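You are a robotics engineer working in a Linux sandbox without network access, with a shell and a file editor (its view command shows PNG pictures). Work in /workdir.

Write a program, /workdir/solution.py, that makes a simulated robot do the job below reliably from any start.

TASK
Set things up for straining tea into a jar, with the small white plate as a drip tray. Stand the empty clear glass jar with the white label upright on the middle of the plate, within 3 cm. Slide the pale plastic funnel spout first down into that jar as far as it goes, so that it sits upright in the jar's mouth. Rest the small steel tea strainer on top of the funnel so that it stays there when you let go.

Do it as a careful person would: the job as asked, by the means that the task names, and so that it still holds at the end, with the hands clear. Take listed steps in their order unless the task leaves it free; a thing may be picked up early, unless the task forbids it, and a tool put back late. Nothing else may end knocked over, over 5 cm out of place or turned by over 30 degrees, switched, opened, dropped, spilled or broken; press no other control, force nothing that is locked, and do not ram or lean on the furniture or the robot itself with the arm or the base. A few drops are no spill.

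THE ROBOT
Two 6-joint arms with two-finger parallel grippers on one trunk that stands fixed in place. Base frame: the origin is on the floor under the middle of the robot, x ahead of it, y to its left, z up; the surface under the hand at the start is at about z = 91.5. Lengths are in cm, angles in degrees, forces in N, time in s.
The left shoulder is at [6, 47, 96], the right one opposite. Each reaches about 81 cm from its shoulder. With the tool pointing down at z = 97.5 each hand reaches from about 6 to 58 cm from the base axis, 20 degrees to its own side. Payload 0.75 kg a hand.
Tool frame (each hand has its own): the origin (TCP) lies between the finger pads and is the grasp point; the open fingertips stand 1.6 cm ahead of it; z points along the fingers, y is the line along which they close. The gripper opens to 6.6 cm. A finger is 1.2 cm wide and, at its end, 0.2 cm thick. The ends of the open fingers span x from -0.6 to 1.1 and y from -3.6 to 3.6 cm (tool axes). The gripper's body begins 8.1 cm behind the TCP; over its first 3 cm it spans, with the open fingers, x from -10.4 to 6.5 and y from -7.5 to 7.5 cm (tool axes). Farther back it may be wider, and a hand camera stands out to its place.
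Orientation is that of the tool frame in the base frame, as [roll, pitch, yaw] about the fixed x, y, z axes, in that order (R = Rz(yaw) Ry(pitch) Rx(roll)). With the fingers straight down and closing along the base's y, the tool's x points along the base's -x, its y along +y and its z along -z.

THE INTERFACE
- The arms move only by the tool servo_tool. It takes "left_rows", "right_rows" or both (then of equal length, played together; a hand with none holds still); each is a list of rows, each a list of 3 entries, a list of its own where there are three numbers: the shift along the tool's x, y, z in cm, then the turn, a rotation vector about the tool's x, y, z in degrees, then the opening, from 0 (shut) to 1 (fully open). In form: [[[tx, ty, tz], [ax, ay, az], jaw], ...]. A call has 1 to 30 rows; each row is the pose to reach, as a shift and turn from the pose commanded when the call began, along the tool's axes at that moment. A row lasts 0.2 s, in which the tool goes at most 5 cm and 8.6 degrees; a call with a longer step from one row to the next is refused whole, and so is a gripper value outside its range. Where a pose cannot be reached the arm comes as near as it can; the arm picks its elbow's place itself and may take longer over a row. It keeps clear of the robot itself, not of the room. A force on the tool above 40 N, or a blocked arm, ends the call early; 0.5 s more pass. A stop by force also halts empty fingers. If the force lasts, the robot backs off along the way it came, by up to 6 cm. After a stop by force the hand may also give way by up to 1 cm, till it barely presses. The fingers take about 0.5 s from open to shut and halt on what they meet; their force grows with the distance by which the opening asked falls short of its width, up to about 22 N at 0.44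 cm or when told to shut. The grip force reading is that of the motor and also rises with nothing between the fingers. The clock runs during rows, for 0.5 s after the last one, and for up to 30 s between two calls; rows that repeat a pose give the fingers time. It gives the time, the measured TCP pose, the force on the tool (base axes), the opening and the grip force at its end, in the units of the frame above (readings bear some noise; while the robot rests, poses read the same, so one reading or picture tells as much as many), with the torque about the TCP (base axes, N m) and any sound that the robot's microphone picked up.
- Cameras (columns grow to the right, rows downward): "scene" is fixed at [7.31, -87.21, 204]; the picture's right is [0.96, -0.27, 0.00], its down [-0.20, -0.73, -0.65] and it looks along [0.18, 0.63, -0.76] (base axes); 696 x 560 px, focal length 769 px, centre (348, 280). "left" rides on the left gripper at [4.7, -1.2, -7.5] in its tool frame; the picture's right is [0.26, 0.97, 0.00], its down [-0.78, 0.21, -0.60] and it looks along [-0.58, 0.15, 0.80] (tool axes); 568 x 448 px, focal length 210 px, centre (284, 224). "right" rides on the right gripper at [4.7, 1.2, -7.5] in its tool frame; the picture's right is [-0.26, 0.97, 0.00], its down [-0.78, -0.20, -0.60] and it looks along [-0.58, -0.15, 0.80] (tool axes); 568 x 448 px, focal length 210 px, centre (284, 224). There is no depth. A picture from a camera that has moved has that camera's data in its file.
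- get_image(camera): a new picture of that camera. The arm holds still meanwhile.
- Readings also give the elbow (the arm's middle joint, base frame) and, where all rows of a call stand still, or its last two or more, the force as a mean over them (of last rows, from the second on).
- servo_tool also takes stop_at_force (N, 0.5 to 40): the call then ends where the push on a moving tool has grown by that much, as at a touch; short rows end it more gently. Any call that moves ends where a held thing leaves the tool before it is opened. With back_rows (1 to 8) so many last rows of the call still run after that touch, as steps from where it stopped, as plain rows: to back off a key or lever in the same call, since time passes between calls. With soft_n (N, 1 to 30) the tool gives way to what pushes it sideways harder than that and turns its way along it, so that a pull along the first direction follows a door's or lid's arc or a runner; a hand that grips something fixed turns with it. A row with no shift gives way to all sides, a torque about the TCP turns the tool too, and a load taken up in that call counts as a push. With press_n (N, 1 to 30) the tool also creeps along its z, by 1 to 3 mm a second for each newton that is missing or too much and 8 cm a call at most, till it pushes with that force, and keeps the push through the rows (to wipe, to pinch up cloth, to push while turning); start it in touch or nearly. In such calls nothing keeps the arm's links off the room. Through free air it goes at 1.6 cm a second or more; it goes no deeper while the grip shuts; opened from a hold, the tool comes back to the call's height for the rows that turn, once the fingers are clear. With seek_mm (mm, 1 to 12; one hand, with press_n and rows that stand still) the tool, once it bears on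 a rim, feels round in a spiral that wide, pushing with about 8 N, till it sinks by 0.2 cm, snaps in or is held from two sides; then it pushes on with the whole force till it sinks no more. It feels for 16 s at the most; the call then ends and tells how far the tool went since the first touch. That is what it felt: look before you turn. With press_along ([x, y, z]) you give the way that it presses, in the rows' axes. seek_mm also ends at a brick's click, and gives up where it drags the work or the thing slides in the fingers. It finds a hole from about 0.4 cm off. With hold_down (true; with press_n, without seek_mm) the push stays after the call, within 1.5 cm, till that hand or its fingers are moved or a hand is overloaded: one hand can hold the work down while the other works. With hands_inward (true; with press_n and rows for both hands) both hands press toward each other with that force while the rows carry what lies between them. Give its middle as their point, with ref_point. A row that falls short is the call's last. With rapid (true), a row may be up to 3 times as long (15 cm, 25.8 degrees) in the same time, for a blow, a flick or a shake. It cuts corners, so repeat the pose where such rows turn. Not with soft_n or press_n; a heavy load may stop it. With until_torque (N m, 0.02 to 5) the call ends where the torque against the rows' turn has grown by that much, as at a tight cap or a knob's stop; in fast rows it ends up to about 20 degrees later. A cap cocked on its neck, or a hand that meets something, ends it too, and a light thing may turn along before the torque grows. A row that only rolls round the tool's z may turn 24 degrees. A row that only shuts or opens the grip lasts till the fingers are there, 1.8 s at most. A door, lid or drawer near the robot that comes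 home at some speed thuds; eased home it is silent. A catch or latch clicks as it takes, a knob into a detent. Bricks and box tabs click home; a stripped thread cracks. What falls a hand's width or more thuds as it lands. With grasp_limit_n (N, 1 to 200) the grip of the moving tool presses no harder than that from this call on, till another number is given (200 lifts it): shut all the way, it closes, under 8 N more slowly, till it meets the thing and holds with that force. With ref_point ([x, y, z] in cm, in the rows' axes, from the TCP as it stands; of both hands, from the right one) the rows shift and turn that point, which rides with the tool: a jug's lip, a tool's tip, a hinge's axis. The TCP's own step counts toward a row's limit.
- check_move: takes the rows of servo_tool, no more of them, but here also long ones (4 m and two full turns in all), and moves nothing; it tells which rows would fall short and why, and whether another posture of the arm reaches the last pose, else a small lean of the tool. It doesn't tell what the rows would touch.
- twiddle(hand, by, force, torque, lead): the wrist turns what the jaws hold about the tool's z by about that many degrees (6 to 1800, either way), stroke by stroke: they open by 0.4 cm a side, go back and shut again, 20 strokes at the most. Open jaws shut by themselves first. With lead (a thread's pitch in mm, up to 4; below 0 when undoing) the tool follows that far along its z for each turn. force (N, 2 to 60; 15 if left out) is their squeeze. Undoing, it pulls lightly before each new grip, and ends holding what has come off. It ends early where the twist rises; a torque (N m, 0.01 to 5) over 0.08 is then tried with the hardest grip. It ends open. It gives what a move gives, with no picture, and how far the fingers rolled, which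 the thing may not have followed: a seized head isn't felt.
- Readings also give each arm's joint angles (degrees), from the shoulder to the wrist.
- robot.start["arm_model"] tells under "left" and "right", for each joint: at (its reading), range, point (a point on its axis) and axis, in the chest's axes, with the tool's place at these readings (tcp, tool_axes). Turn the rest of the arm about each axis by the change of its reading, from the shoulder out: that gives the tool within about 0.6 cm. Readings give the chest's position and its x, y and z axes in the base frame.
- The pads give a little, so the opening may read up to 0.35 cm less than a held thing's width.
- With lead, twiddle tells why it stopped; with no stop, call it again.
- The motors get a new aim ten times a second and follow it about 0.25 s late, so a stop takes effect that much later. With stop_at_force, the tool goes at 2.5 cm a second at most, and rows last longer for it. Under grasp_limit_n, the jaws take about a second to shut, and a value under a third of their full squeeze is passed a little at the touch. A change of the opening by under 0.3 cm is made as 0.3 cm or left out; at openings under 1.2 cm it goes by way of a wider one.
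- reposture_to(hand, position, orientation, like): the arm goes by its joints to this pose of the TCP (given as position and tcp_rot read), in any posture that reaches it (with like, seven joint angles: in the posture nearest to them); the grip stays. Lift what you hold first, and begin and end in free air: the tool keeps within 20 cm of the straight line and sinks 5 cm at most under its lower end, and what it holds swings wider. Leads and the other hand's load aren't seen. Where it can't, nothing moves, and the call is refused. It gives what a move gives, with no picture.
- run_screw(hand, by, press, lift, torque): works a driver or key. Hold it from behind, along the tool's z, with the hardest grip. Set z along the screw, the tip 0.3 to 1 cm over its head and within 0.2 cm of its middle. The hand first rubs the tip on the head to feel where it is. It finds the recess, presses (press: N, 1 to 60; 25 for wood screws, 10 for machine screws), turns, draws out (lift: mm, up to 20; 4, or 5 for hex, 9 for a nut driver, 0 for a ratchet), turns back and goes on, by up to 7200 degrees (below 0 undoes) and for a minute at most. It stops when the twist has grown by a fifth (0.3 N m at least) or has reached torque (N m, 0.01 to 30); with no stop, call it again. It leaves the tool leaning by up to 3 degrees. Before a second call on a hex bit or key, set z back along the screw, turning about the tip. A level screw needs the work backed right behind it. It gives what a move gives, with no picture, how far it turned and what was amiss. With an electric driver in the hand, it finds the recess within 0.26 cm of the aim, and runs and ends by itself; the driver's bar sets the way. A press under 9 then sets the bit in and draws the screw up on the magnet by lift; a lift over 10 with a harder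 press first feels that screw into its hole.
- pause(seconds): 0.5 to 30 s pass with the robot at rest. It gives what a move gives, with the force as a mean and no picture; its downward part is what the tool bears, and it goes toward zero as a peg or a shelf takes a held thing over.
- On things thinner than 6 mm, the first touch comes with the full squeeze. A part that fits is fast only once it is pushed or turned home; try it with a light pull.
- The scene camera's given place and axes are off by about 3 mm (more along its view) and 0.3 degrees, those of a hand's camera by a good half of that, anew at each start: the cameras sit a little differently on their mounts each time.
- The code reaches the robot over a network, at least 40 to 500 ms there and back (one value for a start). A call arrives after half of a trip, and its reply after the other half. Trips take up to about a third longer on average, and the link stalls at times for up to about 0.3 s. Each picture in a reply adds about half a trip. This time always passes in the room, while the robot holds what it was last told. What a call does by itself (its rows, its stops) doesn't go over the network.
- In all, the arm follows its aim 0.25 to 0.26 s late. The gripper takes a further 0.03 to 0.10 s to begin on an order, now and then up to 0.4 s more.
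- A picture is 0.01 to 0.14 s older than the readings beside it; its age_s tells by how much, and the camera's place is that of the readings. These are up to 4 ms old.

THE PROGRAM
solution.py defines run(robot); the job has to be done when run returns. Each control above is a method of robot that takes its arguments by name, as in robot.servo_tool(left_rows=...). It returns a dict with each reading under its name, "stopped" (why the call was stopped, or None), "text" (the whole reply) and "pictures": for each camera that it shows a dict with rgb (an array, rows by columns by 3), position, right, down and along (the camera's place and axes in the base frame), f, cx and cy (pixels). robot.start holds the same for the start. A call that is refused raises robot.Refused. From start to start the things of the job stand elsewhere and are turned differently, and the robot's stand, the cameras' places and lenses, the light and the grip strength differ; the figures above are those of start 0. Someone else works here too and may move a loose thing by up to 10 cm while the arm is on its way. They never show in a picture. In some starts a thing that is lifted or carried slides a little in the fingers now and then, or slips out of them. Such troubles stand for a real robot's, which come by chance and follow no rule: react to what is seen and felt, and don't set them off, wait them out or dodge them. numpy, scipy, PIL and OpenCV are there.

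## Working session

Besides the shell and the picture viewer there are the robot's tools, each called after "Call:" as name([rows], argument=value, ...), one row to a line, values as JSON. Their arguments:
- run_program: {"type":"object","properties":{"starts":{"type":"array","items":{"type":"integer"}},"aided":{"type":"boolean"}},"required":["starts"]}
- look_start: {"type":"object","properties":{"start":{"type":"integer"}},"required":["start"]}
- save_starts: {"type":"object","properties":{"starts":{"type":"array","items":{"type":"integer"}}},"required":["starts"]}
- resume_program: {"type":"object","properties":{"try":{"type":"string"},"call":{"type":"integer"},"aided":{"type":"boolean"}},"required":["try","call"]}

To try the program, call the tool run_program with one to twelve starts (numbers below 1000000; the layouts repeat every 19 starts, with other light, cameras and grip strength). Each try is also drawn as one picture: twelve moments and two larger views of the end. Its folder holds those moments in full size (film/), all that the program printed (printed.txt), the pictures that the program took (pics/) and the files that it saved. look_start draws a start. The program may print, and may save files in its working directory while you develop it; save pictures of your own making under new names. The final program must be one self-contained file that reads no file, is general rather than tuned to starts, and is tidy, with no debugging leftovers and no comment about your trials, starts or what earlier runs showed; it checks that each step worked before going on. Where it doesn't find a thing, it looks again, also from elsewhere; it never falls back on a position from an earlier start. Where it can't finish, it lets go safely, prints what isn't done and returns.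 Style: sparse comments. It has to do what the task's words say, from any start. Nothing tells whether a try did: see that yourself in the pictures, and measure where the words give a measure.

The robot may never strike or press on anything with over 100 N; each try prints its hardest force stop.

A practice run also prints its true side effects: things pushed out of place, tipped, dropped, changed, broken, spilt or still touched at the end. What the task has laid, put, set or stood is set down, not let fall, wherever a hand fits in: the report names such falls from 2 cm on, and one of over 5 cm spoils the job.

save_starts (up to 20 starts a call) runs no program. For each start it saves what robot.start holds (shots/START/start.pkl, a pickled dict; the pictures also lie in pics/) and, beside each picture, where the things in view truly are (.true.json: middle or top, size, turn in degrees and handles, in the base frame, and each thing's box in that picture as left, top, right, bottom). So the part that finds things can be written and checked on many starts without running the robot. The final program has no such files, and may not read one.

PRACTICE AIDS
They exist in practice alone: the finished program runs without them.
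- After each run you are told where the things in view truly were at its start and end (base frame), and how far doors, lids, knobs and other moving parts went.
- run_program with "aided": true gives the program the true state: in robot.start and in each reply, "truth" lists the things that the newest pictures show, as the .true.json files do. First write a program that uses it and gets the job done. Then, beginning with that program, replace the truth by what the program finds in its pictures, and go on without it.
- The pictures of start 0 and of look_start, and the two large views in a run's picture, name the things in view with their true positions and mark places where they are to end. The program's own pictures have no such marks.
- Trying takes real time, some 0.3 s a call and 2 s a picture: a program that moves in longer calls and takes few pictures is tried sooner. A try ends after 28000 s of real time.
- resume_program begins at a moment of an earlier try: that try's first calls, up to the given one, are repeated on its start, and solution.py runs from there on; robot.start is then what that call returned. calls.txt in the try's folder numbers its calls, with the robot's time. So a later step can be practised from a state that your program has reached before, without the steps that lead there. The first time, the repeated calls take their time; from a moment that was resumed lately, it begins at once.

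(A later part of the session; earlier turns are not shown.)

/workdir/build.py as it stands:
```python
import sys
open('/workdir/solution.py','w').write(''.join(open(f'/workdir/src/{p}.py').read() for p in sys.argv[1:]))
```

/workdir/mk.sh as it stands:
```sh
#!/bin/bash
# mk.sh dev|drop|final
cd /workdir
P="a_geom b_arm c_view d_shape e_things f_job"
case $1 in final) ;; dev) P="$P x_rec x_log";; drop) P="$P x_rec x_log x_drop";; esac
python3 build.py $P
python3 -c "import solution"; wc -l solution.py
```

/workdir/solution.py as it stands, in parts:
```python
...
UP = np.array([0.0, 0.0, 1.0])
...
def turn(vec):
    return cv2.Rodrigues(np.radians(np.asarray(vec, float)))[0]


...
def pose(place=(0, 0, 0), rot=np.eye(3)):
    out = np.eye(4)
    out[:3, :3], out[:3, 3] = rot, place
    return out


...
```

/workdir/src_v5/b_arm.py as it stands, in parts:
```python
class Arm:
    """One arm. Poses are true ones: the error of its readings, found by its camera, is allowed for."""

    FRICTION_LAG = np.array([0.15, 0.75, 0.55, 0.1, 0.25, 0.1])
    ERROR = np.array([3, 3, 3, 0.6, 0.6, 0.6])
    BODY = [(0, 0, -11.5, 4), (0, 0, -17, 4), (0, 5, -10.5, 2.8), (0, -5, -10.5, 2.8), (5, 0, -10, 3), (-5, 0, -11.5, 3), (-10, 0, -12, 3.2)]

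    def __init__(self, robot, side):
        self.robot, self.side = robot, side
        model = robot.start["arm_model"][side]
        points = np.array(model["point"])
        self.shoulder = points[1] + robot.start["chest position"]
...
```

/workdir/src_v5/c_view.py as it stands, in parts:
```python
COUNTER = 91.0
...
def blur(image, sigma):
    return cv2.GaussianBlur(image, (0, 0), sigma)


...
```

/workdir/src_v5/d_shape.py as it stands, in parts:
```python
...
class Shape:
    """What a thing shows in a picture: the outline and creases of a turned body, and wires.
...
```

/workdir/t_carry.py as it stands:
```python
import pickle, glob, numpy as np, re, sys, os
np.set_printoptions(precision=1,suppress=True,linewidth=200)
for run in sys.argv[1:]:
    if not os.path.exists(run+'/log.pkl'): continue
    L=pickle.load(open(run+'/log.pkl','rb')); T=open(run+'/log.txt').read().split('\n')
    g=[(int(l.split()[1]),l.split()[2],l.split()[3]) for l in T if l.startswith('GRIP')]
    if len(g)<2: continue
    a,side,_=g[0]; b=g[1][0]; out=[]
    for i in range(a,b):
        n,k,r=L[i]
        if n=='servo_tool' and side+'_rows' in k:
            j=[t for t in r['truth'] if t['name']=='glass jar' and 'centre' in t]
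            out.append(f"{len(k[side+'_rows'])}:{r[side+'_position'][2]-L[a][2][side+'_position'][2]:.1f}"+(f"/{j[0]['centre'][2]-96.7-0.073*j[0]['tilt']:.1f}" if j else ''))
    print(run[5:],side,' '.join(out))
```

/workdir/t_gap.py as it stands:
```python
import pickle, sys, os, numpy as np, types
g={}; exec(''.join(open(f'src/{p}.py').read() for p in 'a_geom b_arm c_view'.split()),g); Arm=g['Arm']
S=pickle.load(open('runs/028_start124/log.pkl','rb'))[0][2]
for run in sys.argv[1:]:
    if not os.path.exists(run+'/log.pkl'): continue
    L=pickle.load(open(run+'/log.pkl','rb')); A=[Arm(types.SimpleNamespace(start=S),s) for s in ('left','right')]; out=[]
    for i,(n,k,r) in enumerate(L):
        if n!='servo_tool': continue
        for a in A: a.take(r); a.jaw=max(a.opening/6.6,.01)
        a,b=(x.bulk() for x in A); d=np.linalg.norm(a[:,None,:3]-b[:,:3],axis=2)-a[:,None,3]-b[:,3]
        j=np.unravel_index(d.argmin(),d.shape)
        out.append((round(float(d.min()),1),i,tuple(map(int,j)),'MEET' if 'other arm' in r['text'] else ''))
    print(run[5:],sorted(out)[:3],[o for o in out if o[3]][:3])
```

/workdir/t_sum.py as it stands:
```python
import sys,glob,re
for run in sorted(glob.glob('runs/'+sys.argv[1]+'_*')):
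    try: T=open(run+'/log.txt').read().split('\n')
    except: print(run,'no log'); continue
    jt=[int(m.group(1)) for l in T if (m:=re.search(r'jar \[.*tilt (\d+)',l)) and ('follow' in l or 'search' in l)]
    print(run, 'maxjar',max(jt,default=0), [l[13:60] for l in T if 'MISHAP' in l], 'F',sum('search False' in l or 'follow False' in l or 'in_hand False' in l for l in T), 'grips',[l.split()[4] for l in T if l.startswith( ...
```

Call:
run_program(starts=[40,41,42,43,44,46,47], aided=true)

```text
start 40: the program ran to its end; ended at 270 s after 117 calls; force stops 0; side effects: none; picture: runs/033_start40/film.png
truly, at the start (base frame, cm): glass jar middle [43.1, 17.3, 96.7], turned 12.0 degrees; side plate middle [36.0, 0.0, 92.0], turned -90.0 degrees; funnel middle [41.0, -18.0, 99.0], turned -90.0 degrees; glass jar top [43.1, 17.3, 91.4], turned 12.0 degrees; tea strainer middle [29.7, 27.5, 93.4], turned -92.0 degrees; blender plug middle [51.2, 5.7, 92.7], turned -58.0 degrees; tumbler middle [41.0, -18.0, 95.6], turned -90.0 degrees; scouring sponge middle [48.0, 31.0, 92.4]; tomato middle [65.7, 14.0, 112.0], turned 61.0 degrees; tomato middle [55.4, 27.4, 95.4], turned 110.0 degrees; cooling rack middle [62.8, -64.7, 95.7], turned -90.0 degrees; tomato middle [66.0, 20.2, 112.2], turned 9.0 degrees; lime middle [59.6, 21.2, 96.0], turned -89.0 degrees; rye loaf middle [65.0, -64.6, 103.0]; apricot middle [54.3, 31.6, 94.9], turned -90.0 degrees; salt lid middle [57.8, -11.2, 104.8], turned -142.0 degrees
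truly, at the end (base frame, cm): glass jar middle [36.0, 0.2, 97.3], turned 14.0 degrees; side plate middle [36.0, 0.0, 92.0], turned -90.0 degrees; funnel middle [35.8, 0.6, 99.6], turned -81.0 degrees; glass jar top [36.0, 0.2, 92.0], turned 14.0 degrees; tea strainer middle [35.9, 4.4, 106.8], turned -89.0 degrees; rear left ring knob middle [26.4, -59.6, 81.2], turned to 0.0 degrees (shut 0.0, open 180.0); rear right ring knob middle [26.4, -66.8, 81.2], turned to 0.0 degrees (shut 0.0, open 180.0); front right ring knob middle [26.4, -52.4, 81.2], turned to 0.0 degrees (shut 0.0, open 180.0); oven heat knob middle [26.4, -74.0, 81.2], turned to 0.0 degrees (shut 0.0, open 220.0); front left ring knob middle [26.4, -45.2, 81.2], turned to 0.0 degrees (shut 0.0, open 180.0); oven lamp knob middle [26.4, -81.2, 81.2], turned to 0.0 degrees (shut 0.0, open 60.0); teapot lid middle [52.8, 71.6, 92.5], turned -80.0 degrees
truly, parts that move: front left ring knob turns from 0 (shut) to 180 (open) degrees: 0 at the start, 0 to 0 on the way, 0 at the end; front right ring knob turns from 0 (shut) to 180 (open) degrees: 0 at the start, 0 to 0 on the way, 0 at the end; utensil drawer slides from 0 (shut) to 370 (open) mm: 0 at the start, 0 to 0 on the way, 0 at the end; blender button slides from 0 (shut) to 2 (open) mm: -0 at the start, -0 to -0 on the way, -0 at the end; cutlery drawer slides from 0 (shut) to 370 (open) mm: 0 at the start, 0 to 0 on the way, 0 at the end; rear left ring knob turns from 0 (shut) to 180 (open) degrees: 0 at the start, 0 to 0 on the way, 0 at the end; rear right ring knob turns from 0 (shut) to 180 (open) degrees: 0 at the start, 0 to 0 on the way, 0 at the end; oven heat knob turns from 0 (shut) to 220 (open) degrees: 0 at the start, 0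 to 0 on the way, 0 at the end
tilts [0, 0, 4, 17]

start 41: the program ran to its end; ended at 269 s after 116 calls; force stops 0; side effects: none; picture: runs/033_start41/film.png
truly, at the start (base frame, cm): glass jar middle [47.9, 24.2, 96.7], turned -84.0 degrees; side plate middle [41.0, 5.0, 92.0], turned -90.0 degrees; funnel middle [46.0, -13.0, 99.0], turned -90.0 degrees; glass jar top [47.9, 24.2, 91.4], turned -84.0 degrees; tea strainer middle [36.8, 26.1, 93.4], turned 92.0 degrees; front right ring knob middle [31.4, -47.4, 81.2], turned to 0.0 degrees (shut 0.0, open 180.0); front left ring knob middle [31.4, -40.2, 81.2], turned to 0.0 degrees (shut 0.0, open 180.0); rear left ring knob middle [31.4, -54.6, 81.2], turned to 0.0 degrees (shut 0.0, open 180.0); rear right ring knob middle [31.4, -61.8, 81.2], turned to 0.0 degrees (shut 0.0, open 180.0); scouring sponge middle [53.0, 36.0, 92.4]; blender plug middle [56.2, 10.7, 92.7], turned -58.0 degrees; oven heat knob middle [31.4, -69.0, 81.2], turned to 0.0 degrees (shut 0.0, open 220.0); tomato middle [60.4, 32.4, 95.4], turned 110.0 degrees; apricot middle [59.3, 36.6, 94.9], turned -90.0 degrees; cooling rack middle [67.8, -59.7, 95.7], turned -90.0 degrees; tomato middle [70.7, 19.0, 112.0], turned 61.0 degrees
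truly, at the end (base frame, cm): glass jar middle [40.9, 5.1, 97.3], turned -86.0 degrees; side plate middle [41.0, 5.0, 92.0], turned -90.0 degrees; funnel middle [40.7, 4.8, 99.6], turned -108.0 degrees; glass jar top [40.9, 5.1, 92.0], turned -86.0 degrees; tea strainer middle [36.9, 5.8, 106.7], turned -11.0 degrees; rear right ring knob middle [31.4, -61.8, 81.2], turned to 0.0 degrees (shut 0.0, open 180.0); rear left ring knob middle [31.4, -54.6, 81.2], turned to 0.0 degrees (shut 0.0, open 180.0); oven heat knob middle [31.4, -69.0, 81.2], turned to 0.0 degrees (shut 0.0, open 220.0); front right ring knob middle [31.4, -47.4, 81.2], turned to 0.0 degrees (shut 0.0, open 180.0); oven lamp knob middle [31.4, -76.2, 81.2], turned to 0.0 degrees (shut 0.0, open 60.0); front left ring knob middle [31.4, -40.2, 81.2], turned to 0.0 degrees (shut 0.0, open 180.0)
truly, parts that move: front right ring knob turns from 0 (shut) to 180 (open) degrees: 0 at the start, 0 to 0 on the way, 0 at the end; front left ring knob turns from 0 (shut) to 180 (open) degrees: 0 at the start, 0 to 0 on the way, 0 at the end; rear left ring knob turns from 0 (shut) to 180 (open) degrees: 0 at the start, 0 to 0 on the way, 0 at the end; rear right ring knob turns from 0 (shut) to 180 (open) degrees: 0 at the start, 0 to 0 on the way, 0 at the end; oven heat knob turns from 0 (shut) to 220 (open) degrees: 0 at the start, 0 to 0 on the way, 0 at the end; oven lamp knob turns from 0 (shut) to 60 (open) degrees: 0 at the start, 0 to 0 on the way, 0 at the end; utensil drawer slides from 0 (shut) to 370 (open) mm: 0 at the start, 0 to 0 on the way, 0 at the end; blender button slides from 0 (shut) to 2 (open) mm: -0 at the start, -0 to -0 on the way, -0 at the end
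tilts [0, 0, 4, 16]

start 42: the program ran to its end; ended at 409 s after 186 calls; force stops 0; side effects: none; picture: runs/033_start42/film.png
truly, at the start (base frame, cm): glass jar middle [41.7, 23.8, 96.7], turned 91.0 degrees; side plate middle [32.9, 4.9, 92.0], turned -178.0 degrees; funnel middle [41.0, -13.0, 99.0], turned -90.0 degrees; glass jar top [41.7, 23.8, 91.4], turned 91.0 degrees; tea strainer middle [29.5, 26.4, 93.4], turned 72.0 degrees; blender plug middle [51.2, 10.7, 92.7], turned -58.0 degrees; scouring sponge middle [48.0, 36.0, 92.4]; tomato middle [65.7, 19.0, 112.0], turned 61.0 degrees; tomato middle [55.4, 32.4, 95.4], turned 110.0 degrees; tomato middle [66.0, 25.2, 112.2], turned 9.0 degrees; cooling rack middle [62.8, -59.7, 95.7], turned -90.0 degrees; lime middle [59.6, 26.2, 96.0], turned -89.0 degrees; apricot middle [54.3, 36.6, 94.9], turned -90.0 degrees; rye loaf middle [65.0, -59.6, 103.0]; salt lid middle [57.8, -6.2, 104.8], turned -142.0 degrees; enamel pan middle [63.1, -51.7, 94.9], turned 88.0 degrees
truly, at the end (base frame, cm): glass jar middle [32.5, 4.8, 97.3], turned 94.0 degrees; side plate middle [32.9, 4.9, 92.0], turned -178.0 degrees; funnel middle [32.4, 4.8, 99.6], turned -75.0 degrees; glass jar top [32.5, 4.8, 92.0], turned 94.0 degrees; tea strainer middle [28.8, 7.1, 106.6], turned -30.0 degrees; rear right ring knob middle [26.4, -61.8, 81.2], turned to 0.0 degrees (shut 0.0, open 180.0); rear left ring knob middle [26.4, -54.6, 81.2], turned to 0.0 degrees (shut 0.0, open 180.0); oven heat knob middle [26.4, -69.0, 81.2], turned to 0.0 degrees (shut 0.0, open 220.0); front right ring knob middle [26.4, -47.4, 81.2], turned to 0.0 degrees (shut 0.0, open 180.0); oven lamp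 knob middle [26.4, -76.2, 81.2], turned to 0.0 degrees (shut 0.0, open 60.0); front left ring knob middle [26.4, -40.2, 81.2], turned to 0.0 degrees (shut 0.0, open 180.0); teapot lid middle [52.8, 76.6, 92.5], turned -80.0 degrees; scouring sponge middle [48.0, 36.0, 92.4]; cutlery drawer middle [46.1, 50.2, 77.5], slid to 0.0 (shut 0.0, open 37.0)
truly, parts that move: cutlery drawer slides from 0 (shut) to 370 (open) mm: 0 at the start, 0 to 0 on the way, 0 at the end; front left ring knob turns from 0 (shut) to 180 (open) degrees: 0 at the start, 0 to 0 on the way, 0 at the end; front right ring knob turns from 0 (shut) to 180 (open) degrees: 0 at the start, 0 to 0 on the way, 0 at the end; rear left ring knob turns from 0 (shut) to 180 (open) degrees: 0 at the start, 0 to 0 on the way, 0 at the end; utensil drawer slides from 0 (shut) to 370 (open) mm: 0 at the start, 0 to 0 on the way, 0 at the end; blender button slides from 0 (shut) to 2 (open) mm: -0 at the start, -0 to -0 on the way, -0 at the end; rear right ring knob turns from 0 (shut) to 180 (open) degrees: 0 at the start, 0 to 0 on the way, 0 at the end; oven heat knob turns from 0 (shut) to 220 (open) degrees: 0 at the start, 0 to 0 on the way, 0 at the end
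Trying again: the jar slipped.
Trying again: the jar is not where it was.
tilts [0, 0, 1, 15]

start 43: the program ran to its end; ended at 338 s after 120 calls; force stops 0; side effects: none; picture: runs/033_start43/film.png
truly, at the start (base frame, cm): glass jar middle [47.8, 24.0, 96.7], turned 102.0 degrees; side plate middle [38.9, 4.6, 92.0], turned 6.0 degrees; funnel middle [46.0, -13.0, 99.0], turned -90.0 degrees; glass jar top [47.8, 24.0, 91.4], turned 102.0 degrees; tea strainer middle [36.1, 31.7, 93.4], turned -103.0 degrees; front right ring knob middle [31.4, -47.4, 81.2], turned to 0.0 degrees (shut 0.0, open 180.0); front left ring knob middle [31.4, -40.2, 81.2], turned to 0.0 degrees (shut 0.0, open 180.0); rear left ring knob middle [31.4, -54.6, 81.2], turned to 0.0 degrees (shut 0.0, open 180.0); rear right ring knob middle [31.4, -61.8, 81.2], turned to 0.0 degrees (shut 0.0, open 180.0); blender plug middle [56.2, 10.7, 92.7], turned -58.0 degrees; scouring sponge middle [53.0, 36.0, 92.4]; tomato middle [60.4, 32.4, 95.4], turned 110.0 degrees; oven heat knob middle [31.4, -69.0, 81.2], turned to 0.0 degrees (shut 0.0, open 220.0); apricot middle [59.3, 36.6, 94.9], turned -90.0 degrees; tomato middle [70.7, 19.0, 112.0], turned 61.0 degrees; lime middle [64.6, 26.2, 96.0], turned -89.0 degrees
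truly, at the end (base frame, cm): glass jar middle [38.6, 4.6, 97.3], turned 136.0 degrees; side plate middle [38.9, 4.6, 92.0], turned 6.0 degrees; funnel middle [38.1, 4.5, 99.6], turned -90.0 degrees; glass jar top [38.6, 4.6, 92.0], turned 136.0 degrees; tea strainer middle [35.6, 7.5, 106.8], turned -41.0 degrees; rear right ring knob middle [31.4, -61.8, 81.2], turned to 0.0 degrees (shut 0.0, open 180.0); rear left ring knob middle [31.4, -54.6, 81.2], turned to 0.0 degrees (shut 0.0, open 180.0); oven heat knob middle [31.4, -69.0, 81.2], turned to 0.0 degrees (shut 0.0, open 220.0); front right ring knob middle [31.4, -47.4, 81.2], turned to 0.0 degrees (shut 0.0, open 180.0); oven lamp knob middle [31.4, -76.2, 81.2], turned to 0.0 degrees (shut 0.0, open 60.0); front left ring knob middle [31.4, -40.2, 81.2], turned to 0.0 degrees (shut 0.0, open 180.0)
truly, parts that move: front right ring knob turns from 0 (shut) to 180 (open) degrees: 0 at the start, 0 to 0 on the way, 0 at the end; front left ring knob turns from 0 (shut) to 180 (open) degrees: 0 at the start, 0 to 0 on the way, 0 at the end; rear left ring knob turns from 0 (shut) to 180 (open) degrees: 0 at the start, 0 to 0 on the way, 0 at the end; rear right ring knob turns from 0 (shut) to 180 (open) degrees: 0 at the start, 0 to 0 on the way, 0 at the end; oven heat knob turns from 0 (shut) to 220 (open) degrees: 0 at the start, 0 to 0 on the way, 0 at the end; oven lamp knob turns from 0 (shut) to 60 (open) degrees: 0 at the start, 0 to 0 on the way, 0 at the end; utensil drawer slides from 0 (shut) to 370 (open) mm: 0 at the start, 0 to 0 on the way, 0 at the end; blender button slides from 0 (shut) to 2 (open) mm: -0 at the start, -0 to -0 on the way, -0 at the end
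tilts [0, 0, 6, 18]

start 44: the program ran to its end; ended at 290 s after 134 calls; force stops 0; side effects: none; picture: runs/033_start44/film.png
truly, at the start (base frame, cm): glass jar middle [45.3, 7.4, 96.7], turned 174.0 degrees; side plate middle [41.0, -10.0, 92.0], turned -90.0 degrees; funnel middle [46.0, -28.0, 99.0], turned -90.0 degrees; tea strainer middle [33.5, 17.6, 93.4], turned -93.0 degrees; tumbler middle [46.0, -28.0, 95.6], turned -90.0 degrees; salt lid middle [62.8, -21.2, 104.8], turned -142.0 degrees; blender plug middle [56.2, -4.3, 92.7], turned -58.0 degrees; teapot lid middle [57.8, 61.6, 92.5], turned -80.0 degrees; salt canister middle [62.8, -21.2, 98.1], turned -142.0 degrees; scouring sponge middle [53.0, 21.0, 92.4]
truly, at the end (base frame, cm): glass jar middle [40.7, -10.1, 97.3], turned -152.0 degrees; side plate middle [41.0, -10.0, 92.0], turned -90.0 degrees; funnel middle [40.8, -10.3, 99.6], turned -77.0 degrees; glass jar top [40.7, -10.1, 92.0], turned -152.0 degrees; tea strainer middle [38.5, -6.4, 106.3], turned -62.0 degrees; front left ring knob middle [31.4, -55.2, 81.2], turned to 0.0 degrees (shut 0.0, open 180.0); front right ring knob middle [31.4, -62.4, 81.2], turned to 0.0 degrees (shut 0.0, open 180.0); rear left ring knob middle [31.4, -69.6, 81.2], turned to 0.0 degrees (shut 0.0, open 180.0); rear right ring knob middle [31.4, -76.8, 81.2], turned to 0.0 degrees (shut 0.0, open 180.0); oven heat knob middle [31.4, -84.0, 81.2], turned to 0.0 degrees (shut 0.0, open 220.0); tumbler middle [46.0, -28.0, 95.6], turned -90.0 degrees
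truly, parts that move: front right ring knob turns from 0 (shut) to 180 (open) degrees: 0 at the start, 0 to 0 on the way, 0 at the end; front left ring knob turns from 0 (shut) to 180 (open) degrees: 0 at the start, 0 to 0 on the way, 0 at the end; rear left ring knob turns from 0 (shut) to 180 (open) degrees: 0 at the start, 0 to 0 on the way, 0 at the end; rear right ring knob turns from 0 (shut) to 180 (open) degrees: 0 at the start, 0 to 0 on the way, 0 at the end; oven heat knob turns from 0 (shut) to 220 (open) degrees: 0 at the start, 0 to 0 on the way, 0 at the end; oven lamp knob turns from 0 (shut) to 60 (open) degrees: 0 at the start, 0 to 0 on the way, 0 at the end; utensil drawer slides from 0 (shut) to 370 (open) mm: 0 at the start, 0 to 0 on the way, 0 at the end; blender button slides from 0 (shut) to 2 (open) mm: -0 at the start, -0 to -0 on the way, -0 at the end
Trying again: the strainer is not where it was.
tilts [0, 0, 3, 11]

start 46: the program ran to its end; ended at 319 s after 133 calls; force stops 0; side effects: none; picture: runs/033_start46/film.png
truly, at the start (base frame, cm): glass jar middle [41.9, 18.2, 96.7], turned 145.0 degrees; side plate middle [33.7, -0.6, 92.0], turned -173.0 degrees; funnel middle [41.0, -18.0, 99.0], turned -90.0 degrees; glass jar top [41.9, 18.2, 91.4], turned 145.0 degrees; tea strainer middle [28.9, 25.6, 93.4], turned -84.0 degrees; blender plug middle [51.2, 5.7, 92.7], turned -58.0 degrees; tumbler middle [41.0, -18.0, 95.6], turned -90.0 degrees; scouring sponge middle [48.0, 31.0, 92.4]; tomato middle [55.4, 27.4, 95.4], turned 110.0 degrees; cooling rack middle [62.8, -64.7, 95.7], turned -90.0 degrees; tomato middle [65.7, 14.0, 112.0], turned 61.0 degrees; rye loaf middle [65.0, -64.6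, 103.0]; apricot middle [54.3, 31.6, 94.9], turned -90.0 degrees; tomato middle [66.0, 20.2, 112.2], turned 9.0 degrees; lime middle [59.6, 21.2, 96.0], turned -89.0 degrees; enamel pan middle [63.1, -56.7, 94.9], turned 88.0 degrees
truly, at the end (base frame, cm): glass jar middle [33.3, -1.1, 97.3], turned 141.0 degrees; side plate middle [33.7, -0.6, 92.0], turned -173.0 degrees; funnel middle [33.1, -0.7, 99.6], turned -87.0 degrees; glass jar top [33.3, -1.1, 92.0], turned 141.0 degrees; tea strainer middle [32.2, 3.0, 106.9], turned -70.0 degrees; rear left ring knob middle [26.4, -59.6, 81.2], turned to 0.0 degrees (shut 0.0, open 180.0); rear right ring knob middle [26.4, -66.8, 81.2], turned to 0.0 degrees (shut 0.0, open 180.0); front right ring knob middle [26.4, -52.4, 81.2], turned to 0.0 degrees (shut 0.0, open 180.0); oven heat knob middle [26.4, -74.0, 81.2], turned to 0.0 degrees (shut 0.0, open 220.0); front left ring knob middle [26.4, -45.2, 81.2], turned to 0.0 degrees (shut 0.0, open 180.0); oven lamp knob middle [26.4, -81.2, 81.2], turned to 0.0 degrees (shut 0.0, open 60.0); teapot lid middle [52.8, 71.6, 92.5], turned -80.0 degrees
truly, parts that move: front left ring knob turns from 0 (shut) to 180 (open) degrees: 0 at the start, 0 to 0 on the way, 0 at the end; front right ring knob turns from 0 (shut) to 180 (open) degrees: 0 at the start, 0 to 0 on the way, 0 at the end; rear left ring knob turns from 0 (shut) to 180 (open) degrees: 0 at the start, 0 to 0 on the way, 0 at the end; utensil drawer slides from 0 (shut) to 370 (open) mm: 0 at the start, 0 to 0 on the way, 0 at the end; blender button slides from 0 (shut) to 2 (open) mm: -0 at the start, -0 to -0 on the way, -0 at the end; cutlery drawer slides from 0 (shut) to 370 (open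) mm: 0 at the start, 0 to 0 on the way, 0 at the end; rear right ring knob turns from 0 (shut) to 180 (open) degrees: 0 at the start, 0 to 0 on the way, 0 at the end; oven heat knob turns from 0 (shut) to 220 (open) degrees: 0 at the start, 0 to 0 on the way, 0 at the end
Trying again: the strainer is not where it was.
tilts [0, 0, 5, 19]

start 47: the program ran to its end; ended at 309 s after 129 calls; force stops 0; side effects: none; picture: runs/033_start47/film.png
truly, at the start (base frame, cm): glass jar middle [47.2, 17.6, 96.7], turned 179.0 degrees; side plate middle [41.0, 0.0, 92.0], turned -90.0 degrees; funnel middle [46.0, -18.0, 99.0], turned -90.0 degrees; glass jar top [47.2, 17.6, 91.4], turned 179.0 degrees; tea strainer middle [35.2, 25.5, 93.4], turned -96.0 degrees; front left ring knob middle [31.4, -45.2, 81.2], turned to 0.0 degrees (shut 0.0, open 180.0); front right ring knob middle [31.4, -52.4, 81.2], turned to 0.0 degrees (shut 0.0, open 180.0); scouring sponge middle [53.0, 31.0, 92.4]; rear left ring knob middle [31.4, -59.6, 81.2], turned to 0.0 degrees (shut 0.0, open 180.0); blender plug middle [56.2, 5.7, 92.7], turned -58.0 degrees; tomato middle [60.4, 27.4, 95.4], turned 110.0 degrees; tumbler middle [46.0, -18.0, 95.6], turned -90.0 degrees; apricot middle [59.3, 31.6, 94.9], turned -90.0 degrees; rear right ring knob middle [31.4, -66.8, 81.2], turned to 0.0 degrees (shut 0.0, open 180.0); tomato middle [70.7, 14.0, 112.0], turned 61.0 degrees; tomato middle [71.0, 20.2, 112.2], turned 9.0 degrees
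truly, at the end (base frame, cm): glass jar middle [40.8, 0.0, 97.3], turned 157.0 degrees; side plate middle [41.0, 0.0, 92.0], turned -90.0 degrees; funnel middle [40.6, -0.1, 99.6], turned -96.0 degrees; glass jar top [40.8, 0.0, 92.0], turned 157.0 degrees; tea strainer middle [39.3, 3.8, 106.5], turned -70.0 degrees; rear left ring knob middle [31.4, -59.6, 81.2], turned to 0.0 degrees (shut 0.0, open 180.0); front right ring knob middle [31.4, -52.4, 81.2], turned to 0.0 degrees (shut 0.0, open 180.0); rear right ring knob middle [31.4, -66.8, 81.2], turned to 0.0 degrees (shut 0.0, open 180.0); front left ring knob middle [31.4, -45.2, 81.2], turned to 0.0 degrees (shut 0.0, open 180.0); oven heat knob middle [31.4, -74.0, 81.2], turned to 0.0 degrees (shut 0.0, open 220.0); oven lamp knob middle [31.4, -81.2, 81.2], turned to 0.0 degrees (shut 0.0, open 60.0)
truly, parts that move: front left ring knob turns from 0 (shut) to 180 (open) degrees: 0 at the start, 0 to 0 on the way, 0 at the end; front right ring knob turns from 0 (shut) to 180 (open) degrees: 0 at the start, 0 to 0 on the way, 0 at the end; rear left ring knob turns from 0 (shut) to 180 (open) degrees: 0 at the start, 0 to 0 on the way, 0 at the end; rear right ring knob turns from 0 (shut) to 180 (open) degrees: 0 at the start, 0 to 0 on the way, 0 at the end; oven heat knob turns from 0 (shut) to 220 (open) degrees: 0 at the start, 0 to 0 on the way, 0 at the end; oven lamp knob turns from 0 (shut) to 60 (open) degrees: 0 at the start, 0 to 0 on the way, 0 at the end; utensil drawer slides from 0 (shut) to 370 (open) mm: 0 at the start, 0 to 0 on the way, 0 at the end; blender button slides from 0 (shut) to 2 (open) mm: -0 at the start, -0 to -0 on the way, -0 at the end
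Trying again: the jar is not where it was.
tilts [0, 0, 3, 13]
```

```bash
cd /workdir; python3 t_sum.py 033; python3 t_carry.py runs/033*; python3 t_b2.py runs/033* runs/032*; python3 t_gap.py runs/033*
```

```text
runs/033_start40 maxjar 0 [] F 0 grips ['0.42', '0.35', '1.57']
runs/033_start41 maxjar 0 [] F 0 grips ['0.41', '0.36', '1.69']
runs/033_start42 maxjar 0 ['move the jar slipped', 'confirm the jar is not where it was'] F 0 grips ['0.4', '0.39', '0.48', '1.69', '1.56']
runs/033_start43 maxjar 0 [] F 0 grips ['0.4', '0.41', '1.69']
runs/033_start44 maxjar 0 ['confirm the strainer is not where it was'] F 1 grips ['0.53', '0.34', '1.71']
runs/033_start46 maxjar 0 ['confirm the strainer is not where it was'] F 2 grips ['0.43', '0.32', '1.69']
runs/033_start47 maxjar 0 ['confirm the jar is not where it was'] F 0 grips ['0.48', '0.37', '1.67']
033_start40 left 3:0.0/-0.1 6:4.4/4.4 16:4.8/4.8 2:4.5/4.5 14:0.6/0.6
033_start41 left 3:0.0/-0.0 6:4.8/4.0 2:5.5/4.8 17:4.5/4.6 15:0.2/0.6
033_start42 left 3:0.0/0.0 6:4.9/0.0
033_start43 left 3:0.0/-0.1 6:5.2/5.1 18:4.4/4.3 24:0.7/0.6
033_start44 left 3:0.0/0.0 6:3.9/2.8 3:4.6/3.7 2:5.3/4.3 17:5.4/5.5 2:4.6/4.6 17:0.2/0.6
033_start46 left 3:0.0/-0.0 6:4.7/3.9 2:5.8/4.9 17:4.6/4.9 2:3.9/4.2 12:0.4/0.6
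033_start47 left 3:0.0/0.0 6:4.6/0.0 16:9.5/0.0 17:3.3/0.0 4:1.0/0.0 2:0.4/0.0 8:-4.0/0.0 2:-3.7/0.0
033_start40    arm f  0.10 z  0.10 | perc f -0.13 z  0.05 | true f 0.68 z 106.8 st 17 ft 4 -> f 0.68 z 106.8 st 17 ft 4
033_start41    arm f  0.05 z -0.02 | perc f  0.08 z  0.11 | true f 0.82 z 106.7 st 16 ft 4 -> f 0.82 z 106.7 st 16 ft 4
033_start42    arm f  0.05 z -0.02 | perc f  0.14 z  0.79 | true f 1.07 z 107.1 st 22 ft 7 -> f 1.07 z 107.0 st 21 ft 7
033_start42    arm f -0.03 z  0.12 | perc f  0.62 z -0.07 | true f 0.52 z 106.6 st 16 ft 1 -> f 0.53 z 106.6 st 15 ft 1
033_start43    arm f -0.04 z  0.05 | perc f  0.20 z  0.16 | true f 0.71 z 106.8 st 18 ft 6 -> f 0.71 z 106.8 st 18 ft 6
033_start44    arm f  0.00 z  0.19 | perc f  0.09 z  0.17 | true f 0.89 z 106.9 st 19 ft 5 -> f 0.58 z 106.3 st 11 ft 3
033_start46    arm f -0.15 z  0.00 | perc f  0.04 z  0.39 | true f 0.66 z 106.9 st 19 ft 5 -> f 0.65 z 106.9 st 19 ft 5
033_start47    arm f  0.10 z -0.10 | perc f  0.03 z -0.05 | true f 0.89 z 106.6 st 15 ft 2 -> f 0.80 z 106.5 st 13 ft 3
032_start2302  arm f -0.06 z  0.13 | perc f  0.36 z  0.58 | true f 0.83 z 107.2 st 17 ft 4 -> f 0.76 z 106.2 st 11 ft 6
032_start2705  arm f -0.19 z -0.45 | perc f  0.27 z -0.14 | true f 0.64 z 106.4 st 12 ft 2 -> f 0.61 z 106.4 st 12 ft 2
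032_start3507  arm f -0.10 z  0.14 | perc f  0.81 z  0.27 | true f 0.26 z 106.8 st 17 ft 3 -> f 0.26 z 106.8 st 17 ft 3
032_start4308  arm f -0.06 z  0.04 | perc f  0.49 z  0.53 | true f 0.76 z 106.9 st 19 ft 4 -> f 0.73 z 106.7 st 17 ft 3
[ -0.03   0.01   0.25   0.23   0.73 106.81  17.25   3.92] [0.09 0.16 0.26 0.28 0.2  0.21 2.38 1.66]
033_start40 [(2.2, 74, (5, 12), ''), (4.2, 67, (1, 12), ''), (4.6, 71, (1, 12), '')] []
033_start41 [(4.9, 69, (5, 12), ''), (5.0, 74, (3, 12), ''), (5.0, 98, (9, 0), '')] []
033_start42 [(3.5, 74, (12, 1), ''), (3.5, 75, (12, 1), ''), (4.0, 130, (9, 2), '')] []
033_start43 [(4.6, 78, (3, 12), ''), (4.8, 77, (3, 12), ''), (4.9, 41, (9, 0), '')] []
033_start44 [(2.7, 70, (12, 12), ''), (2.9, 69, (12, 12), ''), (3.2, 80, (1, 12), '')] []
033_start46 [(1.7, 82, (5, 12), ''), (2.2, 79, (1, 12), ''), (2.2, 80, (1, 12), '')] []
033_start47 [(0.4, 89, (5, 12), ''), (1.8, 82, (3, 12), ''), (1.8, 86, (1, 12), '')] []
```

```bash
cd /workdir && ./mk.sh final && (python3 -m pyflakes solution.py 2>&1 | head); awk 'length>140{print FILENAME": "FNR": "length}' solution.py; grep -n "#" solution.py; grep -n "open(\|truth\|pickle\|import" solution.py; sed -n '/^class Job/,/def watch_stack/p' solution.py
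```

```text
1190 solution.py
python3.13: No module named pyflakes
solution.py: 94: 141
solution.py: 154: 149
solution.py: 294: 141
solution.py: 388: 141
solution.py: 488: 147
solution.py: 492: 177
solution.py: 681: 142
235:# Outlines of the fingers in the left hand's picture, shut and open, for a focal length of 210 px.
3:from contextlib import suppress
4:from itertools import product
6:import cv2
7:import numpy as np
8:from scipy.optimize import least_squares
9:from scipy.spatial.transform import Rotation
class Job:
    def __init__(self, robot):
        self.robot = robot
        self.arms = self.left, self.right = Arm(robot, "left"), Arm(robot, "right")
        self.things = self.plate, self.jar, self.funnel, self.strainer = Plate(), Jar(), Funnel(), Strainer()
        self.tumbler, self.front, self.back = Tumbler(), 31.0, 52.0
        self.hold, self.eyes, self.tried, self.way_out = None, None, [], -UP

    def other(self, arm):
        return self.left if arm is self.right else self.right

    def across(self, arm, tool):
        """Whether the hand is then on the other arm's side of the plate."""
        return (self.plate.pose - tool)[1, 3] * np.sign(arm.shoulder[1]) > 6

    def room(self, balls, but=None):
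        """Clearance from the counter, the things, and whatever stands behind them."""
        x, _, z, radius = balls.T
        gaps = [(z - radius - COUNTER).min(), (np.maximum(self.back - x, z - COUNTER - 22) - radius).min()]
        known = [thing for thing in (*self.things, self.tumbler) if thing is not but and thing.pose is not None]
        return min(gaps + [thing.room(balls) for thing in known])

    def move(self, arm, *goals, **options):
        if arm.slack(goals[-1]) < -2:
            raise Mishap(f"the {arm.side} arm cannot reach that far")
        done = arm.go(*goals, **options)
        if self.hold:
            self.hold.arm.sense(arm.reply)
            self.hold.carry()
            if not self.hold.firm:
                raise Mishap(f"the {self.hold.thing.name} slipped")
        if arm.reply["stopped"]:
            raise Mishap(arm.reply["stopped"].split(";")[0])
        if not done and np.linalg.norm((arm.tool - goals[-1])[:3, 3]) > 1.5:
            raise Mishap(f"the {arm.side} arm fell short")

    def travel(self, arm, goal, speed=3.5, within=None):
        """Goes to the goal by the lowest path that is clear and within reach."""
        def room(tool):
            if self.hold and self.hold.arm is arm:
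                return self.room(np.vstack([arm.balls(tool), self.hold.thing.balls(tool @ inverse(self.hold.grip))]), self.hold.thing)
            return self.room(arm.balls(tool))

        def raised(tool, level):
            tool = shifted(tool, UP * max(level - tool[2, 3], 0))
            for _ in range(8):
                if arm.slack(tool) < 0.5 and np.linalg.norm(arm.to_wrist(tool)) > 40:
                    tool = shifted(tool, -heading(bearing(arm.to_wrist(tool))))
            return tool

        def merit(route):
            path = [tool for start, end in zip([arm.tool] + route, route) for tool in arm.between(start, end, 2)]
            return min(min(map(room, path)) - needed, 2 * min(map(arm.slack, path)), 0)

        if not within and alike(arm.tool, goal, 1.5):
            return
        needed = min(2.5, room(arm.tool) - 0.3, room(goal) - 0.3)
        top, line = max(arm.tool[2, 3], goal[2, 3]), arm.between(arm.tool, goal, 2)
        corners = arm.tool, line[len(line) // 3], line[2 * len(line) // 3], goal
        routes = [[goal]] + [[raised(tool, top + extra) for tool in corners] + [goal] for extra in (0, 3, 6, 10, 14)]
        self.move(arm, *max(routes, key=merit), speed=speed, within=within)

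    def park(self, arm):
        side = np.sign(arm.shoulder[1])
        self.travel(arm, pose([18, 60 * side, 110], tool_rot(50 * side)), speed=4.5)

    def watch(self, arm, place, around=0, lean=5, far=19, avoid=()):
        """Points the open hand, and so its camera, at a place. It keeps clear of the other hand at the poses to avoid."""
        def merit(option):
            cost, tool = option
            gaps = [1 + clearance(arm.balls(tool), self.other(arm).balls(there)) for there in avoid]
            return min(arm.slack(tool), 1) + min(self.room(arm.balls(tool)), 3, *gaps) - cost

        towards = bearing(place - arm.shoulder) + around
        options = [(0.02 * more + 0.01 * back, backed(pose(place, tool_rot(towards, lean + more)), far + back))
                   for more, back in product(range(0, 50, 5), (0, 4, 8, 14))]
        self.travel(arm, max(options, key=merit)[1])

    def watch_stack(self, arm, height=7, avoid=()):
```

```bash
cd /workdir && for n in 94 154 294 388 488 489 492 493 681; do sed -n ${n}p solution.py; done
```

```text
    BODY = [(0, 0, -11.5, 4), (0, 0, -17, 4), (0, 5, -10.5, 2.8), (0, -5, -10.5, 2.8), (5, 0, -10, 3), (-5, 0, -11.5, 3), (-10, 0, -12, 3.2)]
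        fingers = [(0, side * (half + out), z, radius) for out, z, radius in ((0.1, 1.1, 0.5), (0.9, -1.7, 1.2), (2, -5.5, 2.4)) for side in (1, -1)]
            self.maps[colour, level] = np.dstack([blur(lines, sigma) * (1 + (sigma / 1.6) ** 2) ** 0.4, steps, self.free]).astype(np.float32)
    return way / ((np.abs(way) ** power).sum(axis=-1, keepdims=True)) ** (1 / power), normal / np.linalg.norm(normal, axis=-1, keepdims=True)
JAR = Shape([(3.9, 0, 0.2), (4.15, 0.45, 0), (4.1, 8.9, 0.5), (3.7, 10.1, 0), (3.45, 11.45, 0.7)], (-7.0, 10.0, -7.0), 0.35, power=3.3, clear=True,
            wires=[hoop(3.17, 10.6, 3.3)], spacing=1.0)
STRAINER = Shape([(1.5, -3.55, 0), (2.75, -2.2, 0), (3.35, 0, -1)], (0.0, 0.0, 0.0), 0.3, spacing=0.5, length=14, core=Shape([(3.35, 0, -1)], (0.0, 0.0, 0.0), 0.3, spacing=0.3),
                 wires=[mirrored([(-3.2, 0.95, -0.1), (-5, 0.62, -0.1), (-13.4, 0.8, -0.1), (-14, 0.55, -0.1), (-14.1, 0, -0.1)]),
    rests = [(pose(UP * (COUNTER + z), turn(angles)), range(0, 360, 45)) for z, angles in ((3.7, [0, STRAINER_PITCH, 0]), (0.1, [180, 0, 0]))]
```

```bash
cd /workdir && python3 - <<'E'
def edit(p,*pairs):
    s=open(p).read()
    for a,b in pairs:
        assert s.count(a)==1,(s.count(a),a); s=s.replace(a,b)
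    open(p,'w').write(s)
edit('src/b_arm.py',
("(0, -5, -10.5, 2.8), (5, 0, -10, 3),","(0, -5, -10.5, 2.8),\n            (5, 0, -10, 3),"),
("    FRICTION_LAG =","    FINGER = [(0.1, 1.1, 0.5), (0.9, -1.7, 1.2), (2, -5.5, 2.4)]\n    FRICTION_LAG ="),
("in ((0.1, 1.1, 0.5), (0.9, -1.7, 1.2), (2, -5.5, 2.4)) for side","in self.FINGER for side"))
s=open('src/b_arm.py').read()
f="    FINGER = [(0.1, 1.1, 0.5), (0.9, -1.7, 1.2), (2, -5.5, 2.4)]\n"
s=s.replace(f,'').replace("    BODY = [",f+"    BODY = ["); open('src/b_arm.py','w').write(s)
edit('src/c_view.py',
("            self.maps[colour, level] = np.dstack([blur(lines, sigma) * (1 + (sigma / 1.6) ** 2) ** 0.4, steps, self.free]).astype(np.float32)",
 "            lines = blur(lines, sigma) * (1 + (sigma / 1.6) ** 2) ** 0.4\n            self.maps[colour, level] = np.dstack([lines, steps, self.free]).astype(np.float32)"))
edit('src/d_shape.py',
("    return way / ((np.abs(way) ** power).sum(axis=-1, keepdims=True)) ** (1 / power), normal / np.linalg.norm(normal, axis=-1, keepdims=True)",
 "    size = (np.abs(way) ** power).sum(axis=-1, keepdims=True) ** (1 / power)\n    return way / size, normal / np.linalg.norm(normal, axis=-1, keepdims=True)"),
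("0.35, power=3.3, clear=True,\n            wires=","0.35,\n            power=3.3, clear=True, wires="),
("length=14, core=Shape(","length=14,\n                 core=Shape("))
edit('src/e_things.py',
("    rests = [(pose(UP * (COUNTER + z), turn(angles)), range(0, 360, 45)) for z,","    rests = [(pose(UP * (COUNTER + z), turn(angles)), range(0, 360, 45))\n             for z,"))
E
./mk.sh final && cp solution.py final_v3.py && sed -n 90,100p solution.py
```

```text
1196 solution.py
    """One arm. Poses are true ones: the error of its readings, found by its camera, is allowed for."""

    FRICTION_LAG = np.array([0.15, 0.75, 0.55, 0.1, 0.25, 0.1])
    ERROR = np.array([3, 3, 3, 0.6, 0.6, 0.6])
    FINGER = [(0.1, 1.1, 0.5), (0.9, -1.7, 1.2), (2, -5.5, 2.4)]
    BODY = [(0, 0, -11.5, 4), (0, 0, -17, 4), (0, 5, -10.5, 2.8), (0, -5, -10.5, 2.8),
            (5, 0, -10, 3), (-5, 0, -11.5, 3), (-10, 0, -12, 3.2)]

    def __init__(self, robot, side):
        self.robot, self.side = robot, side
        model = robot.start["arm_model"][side]
```

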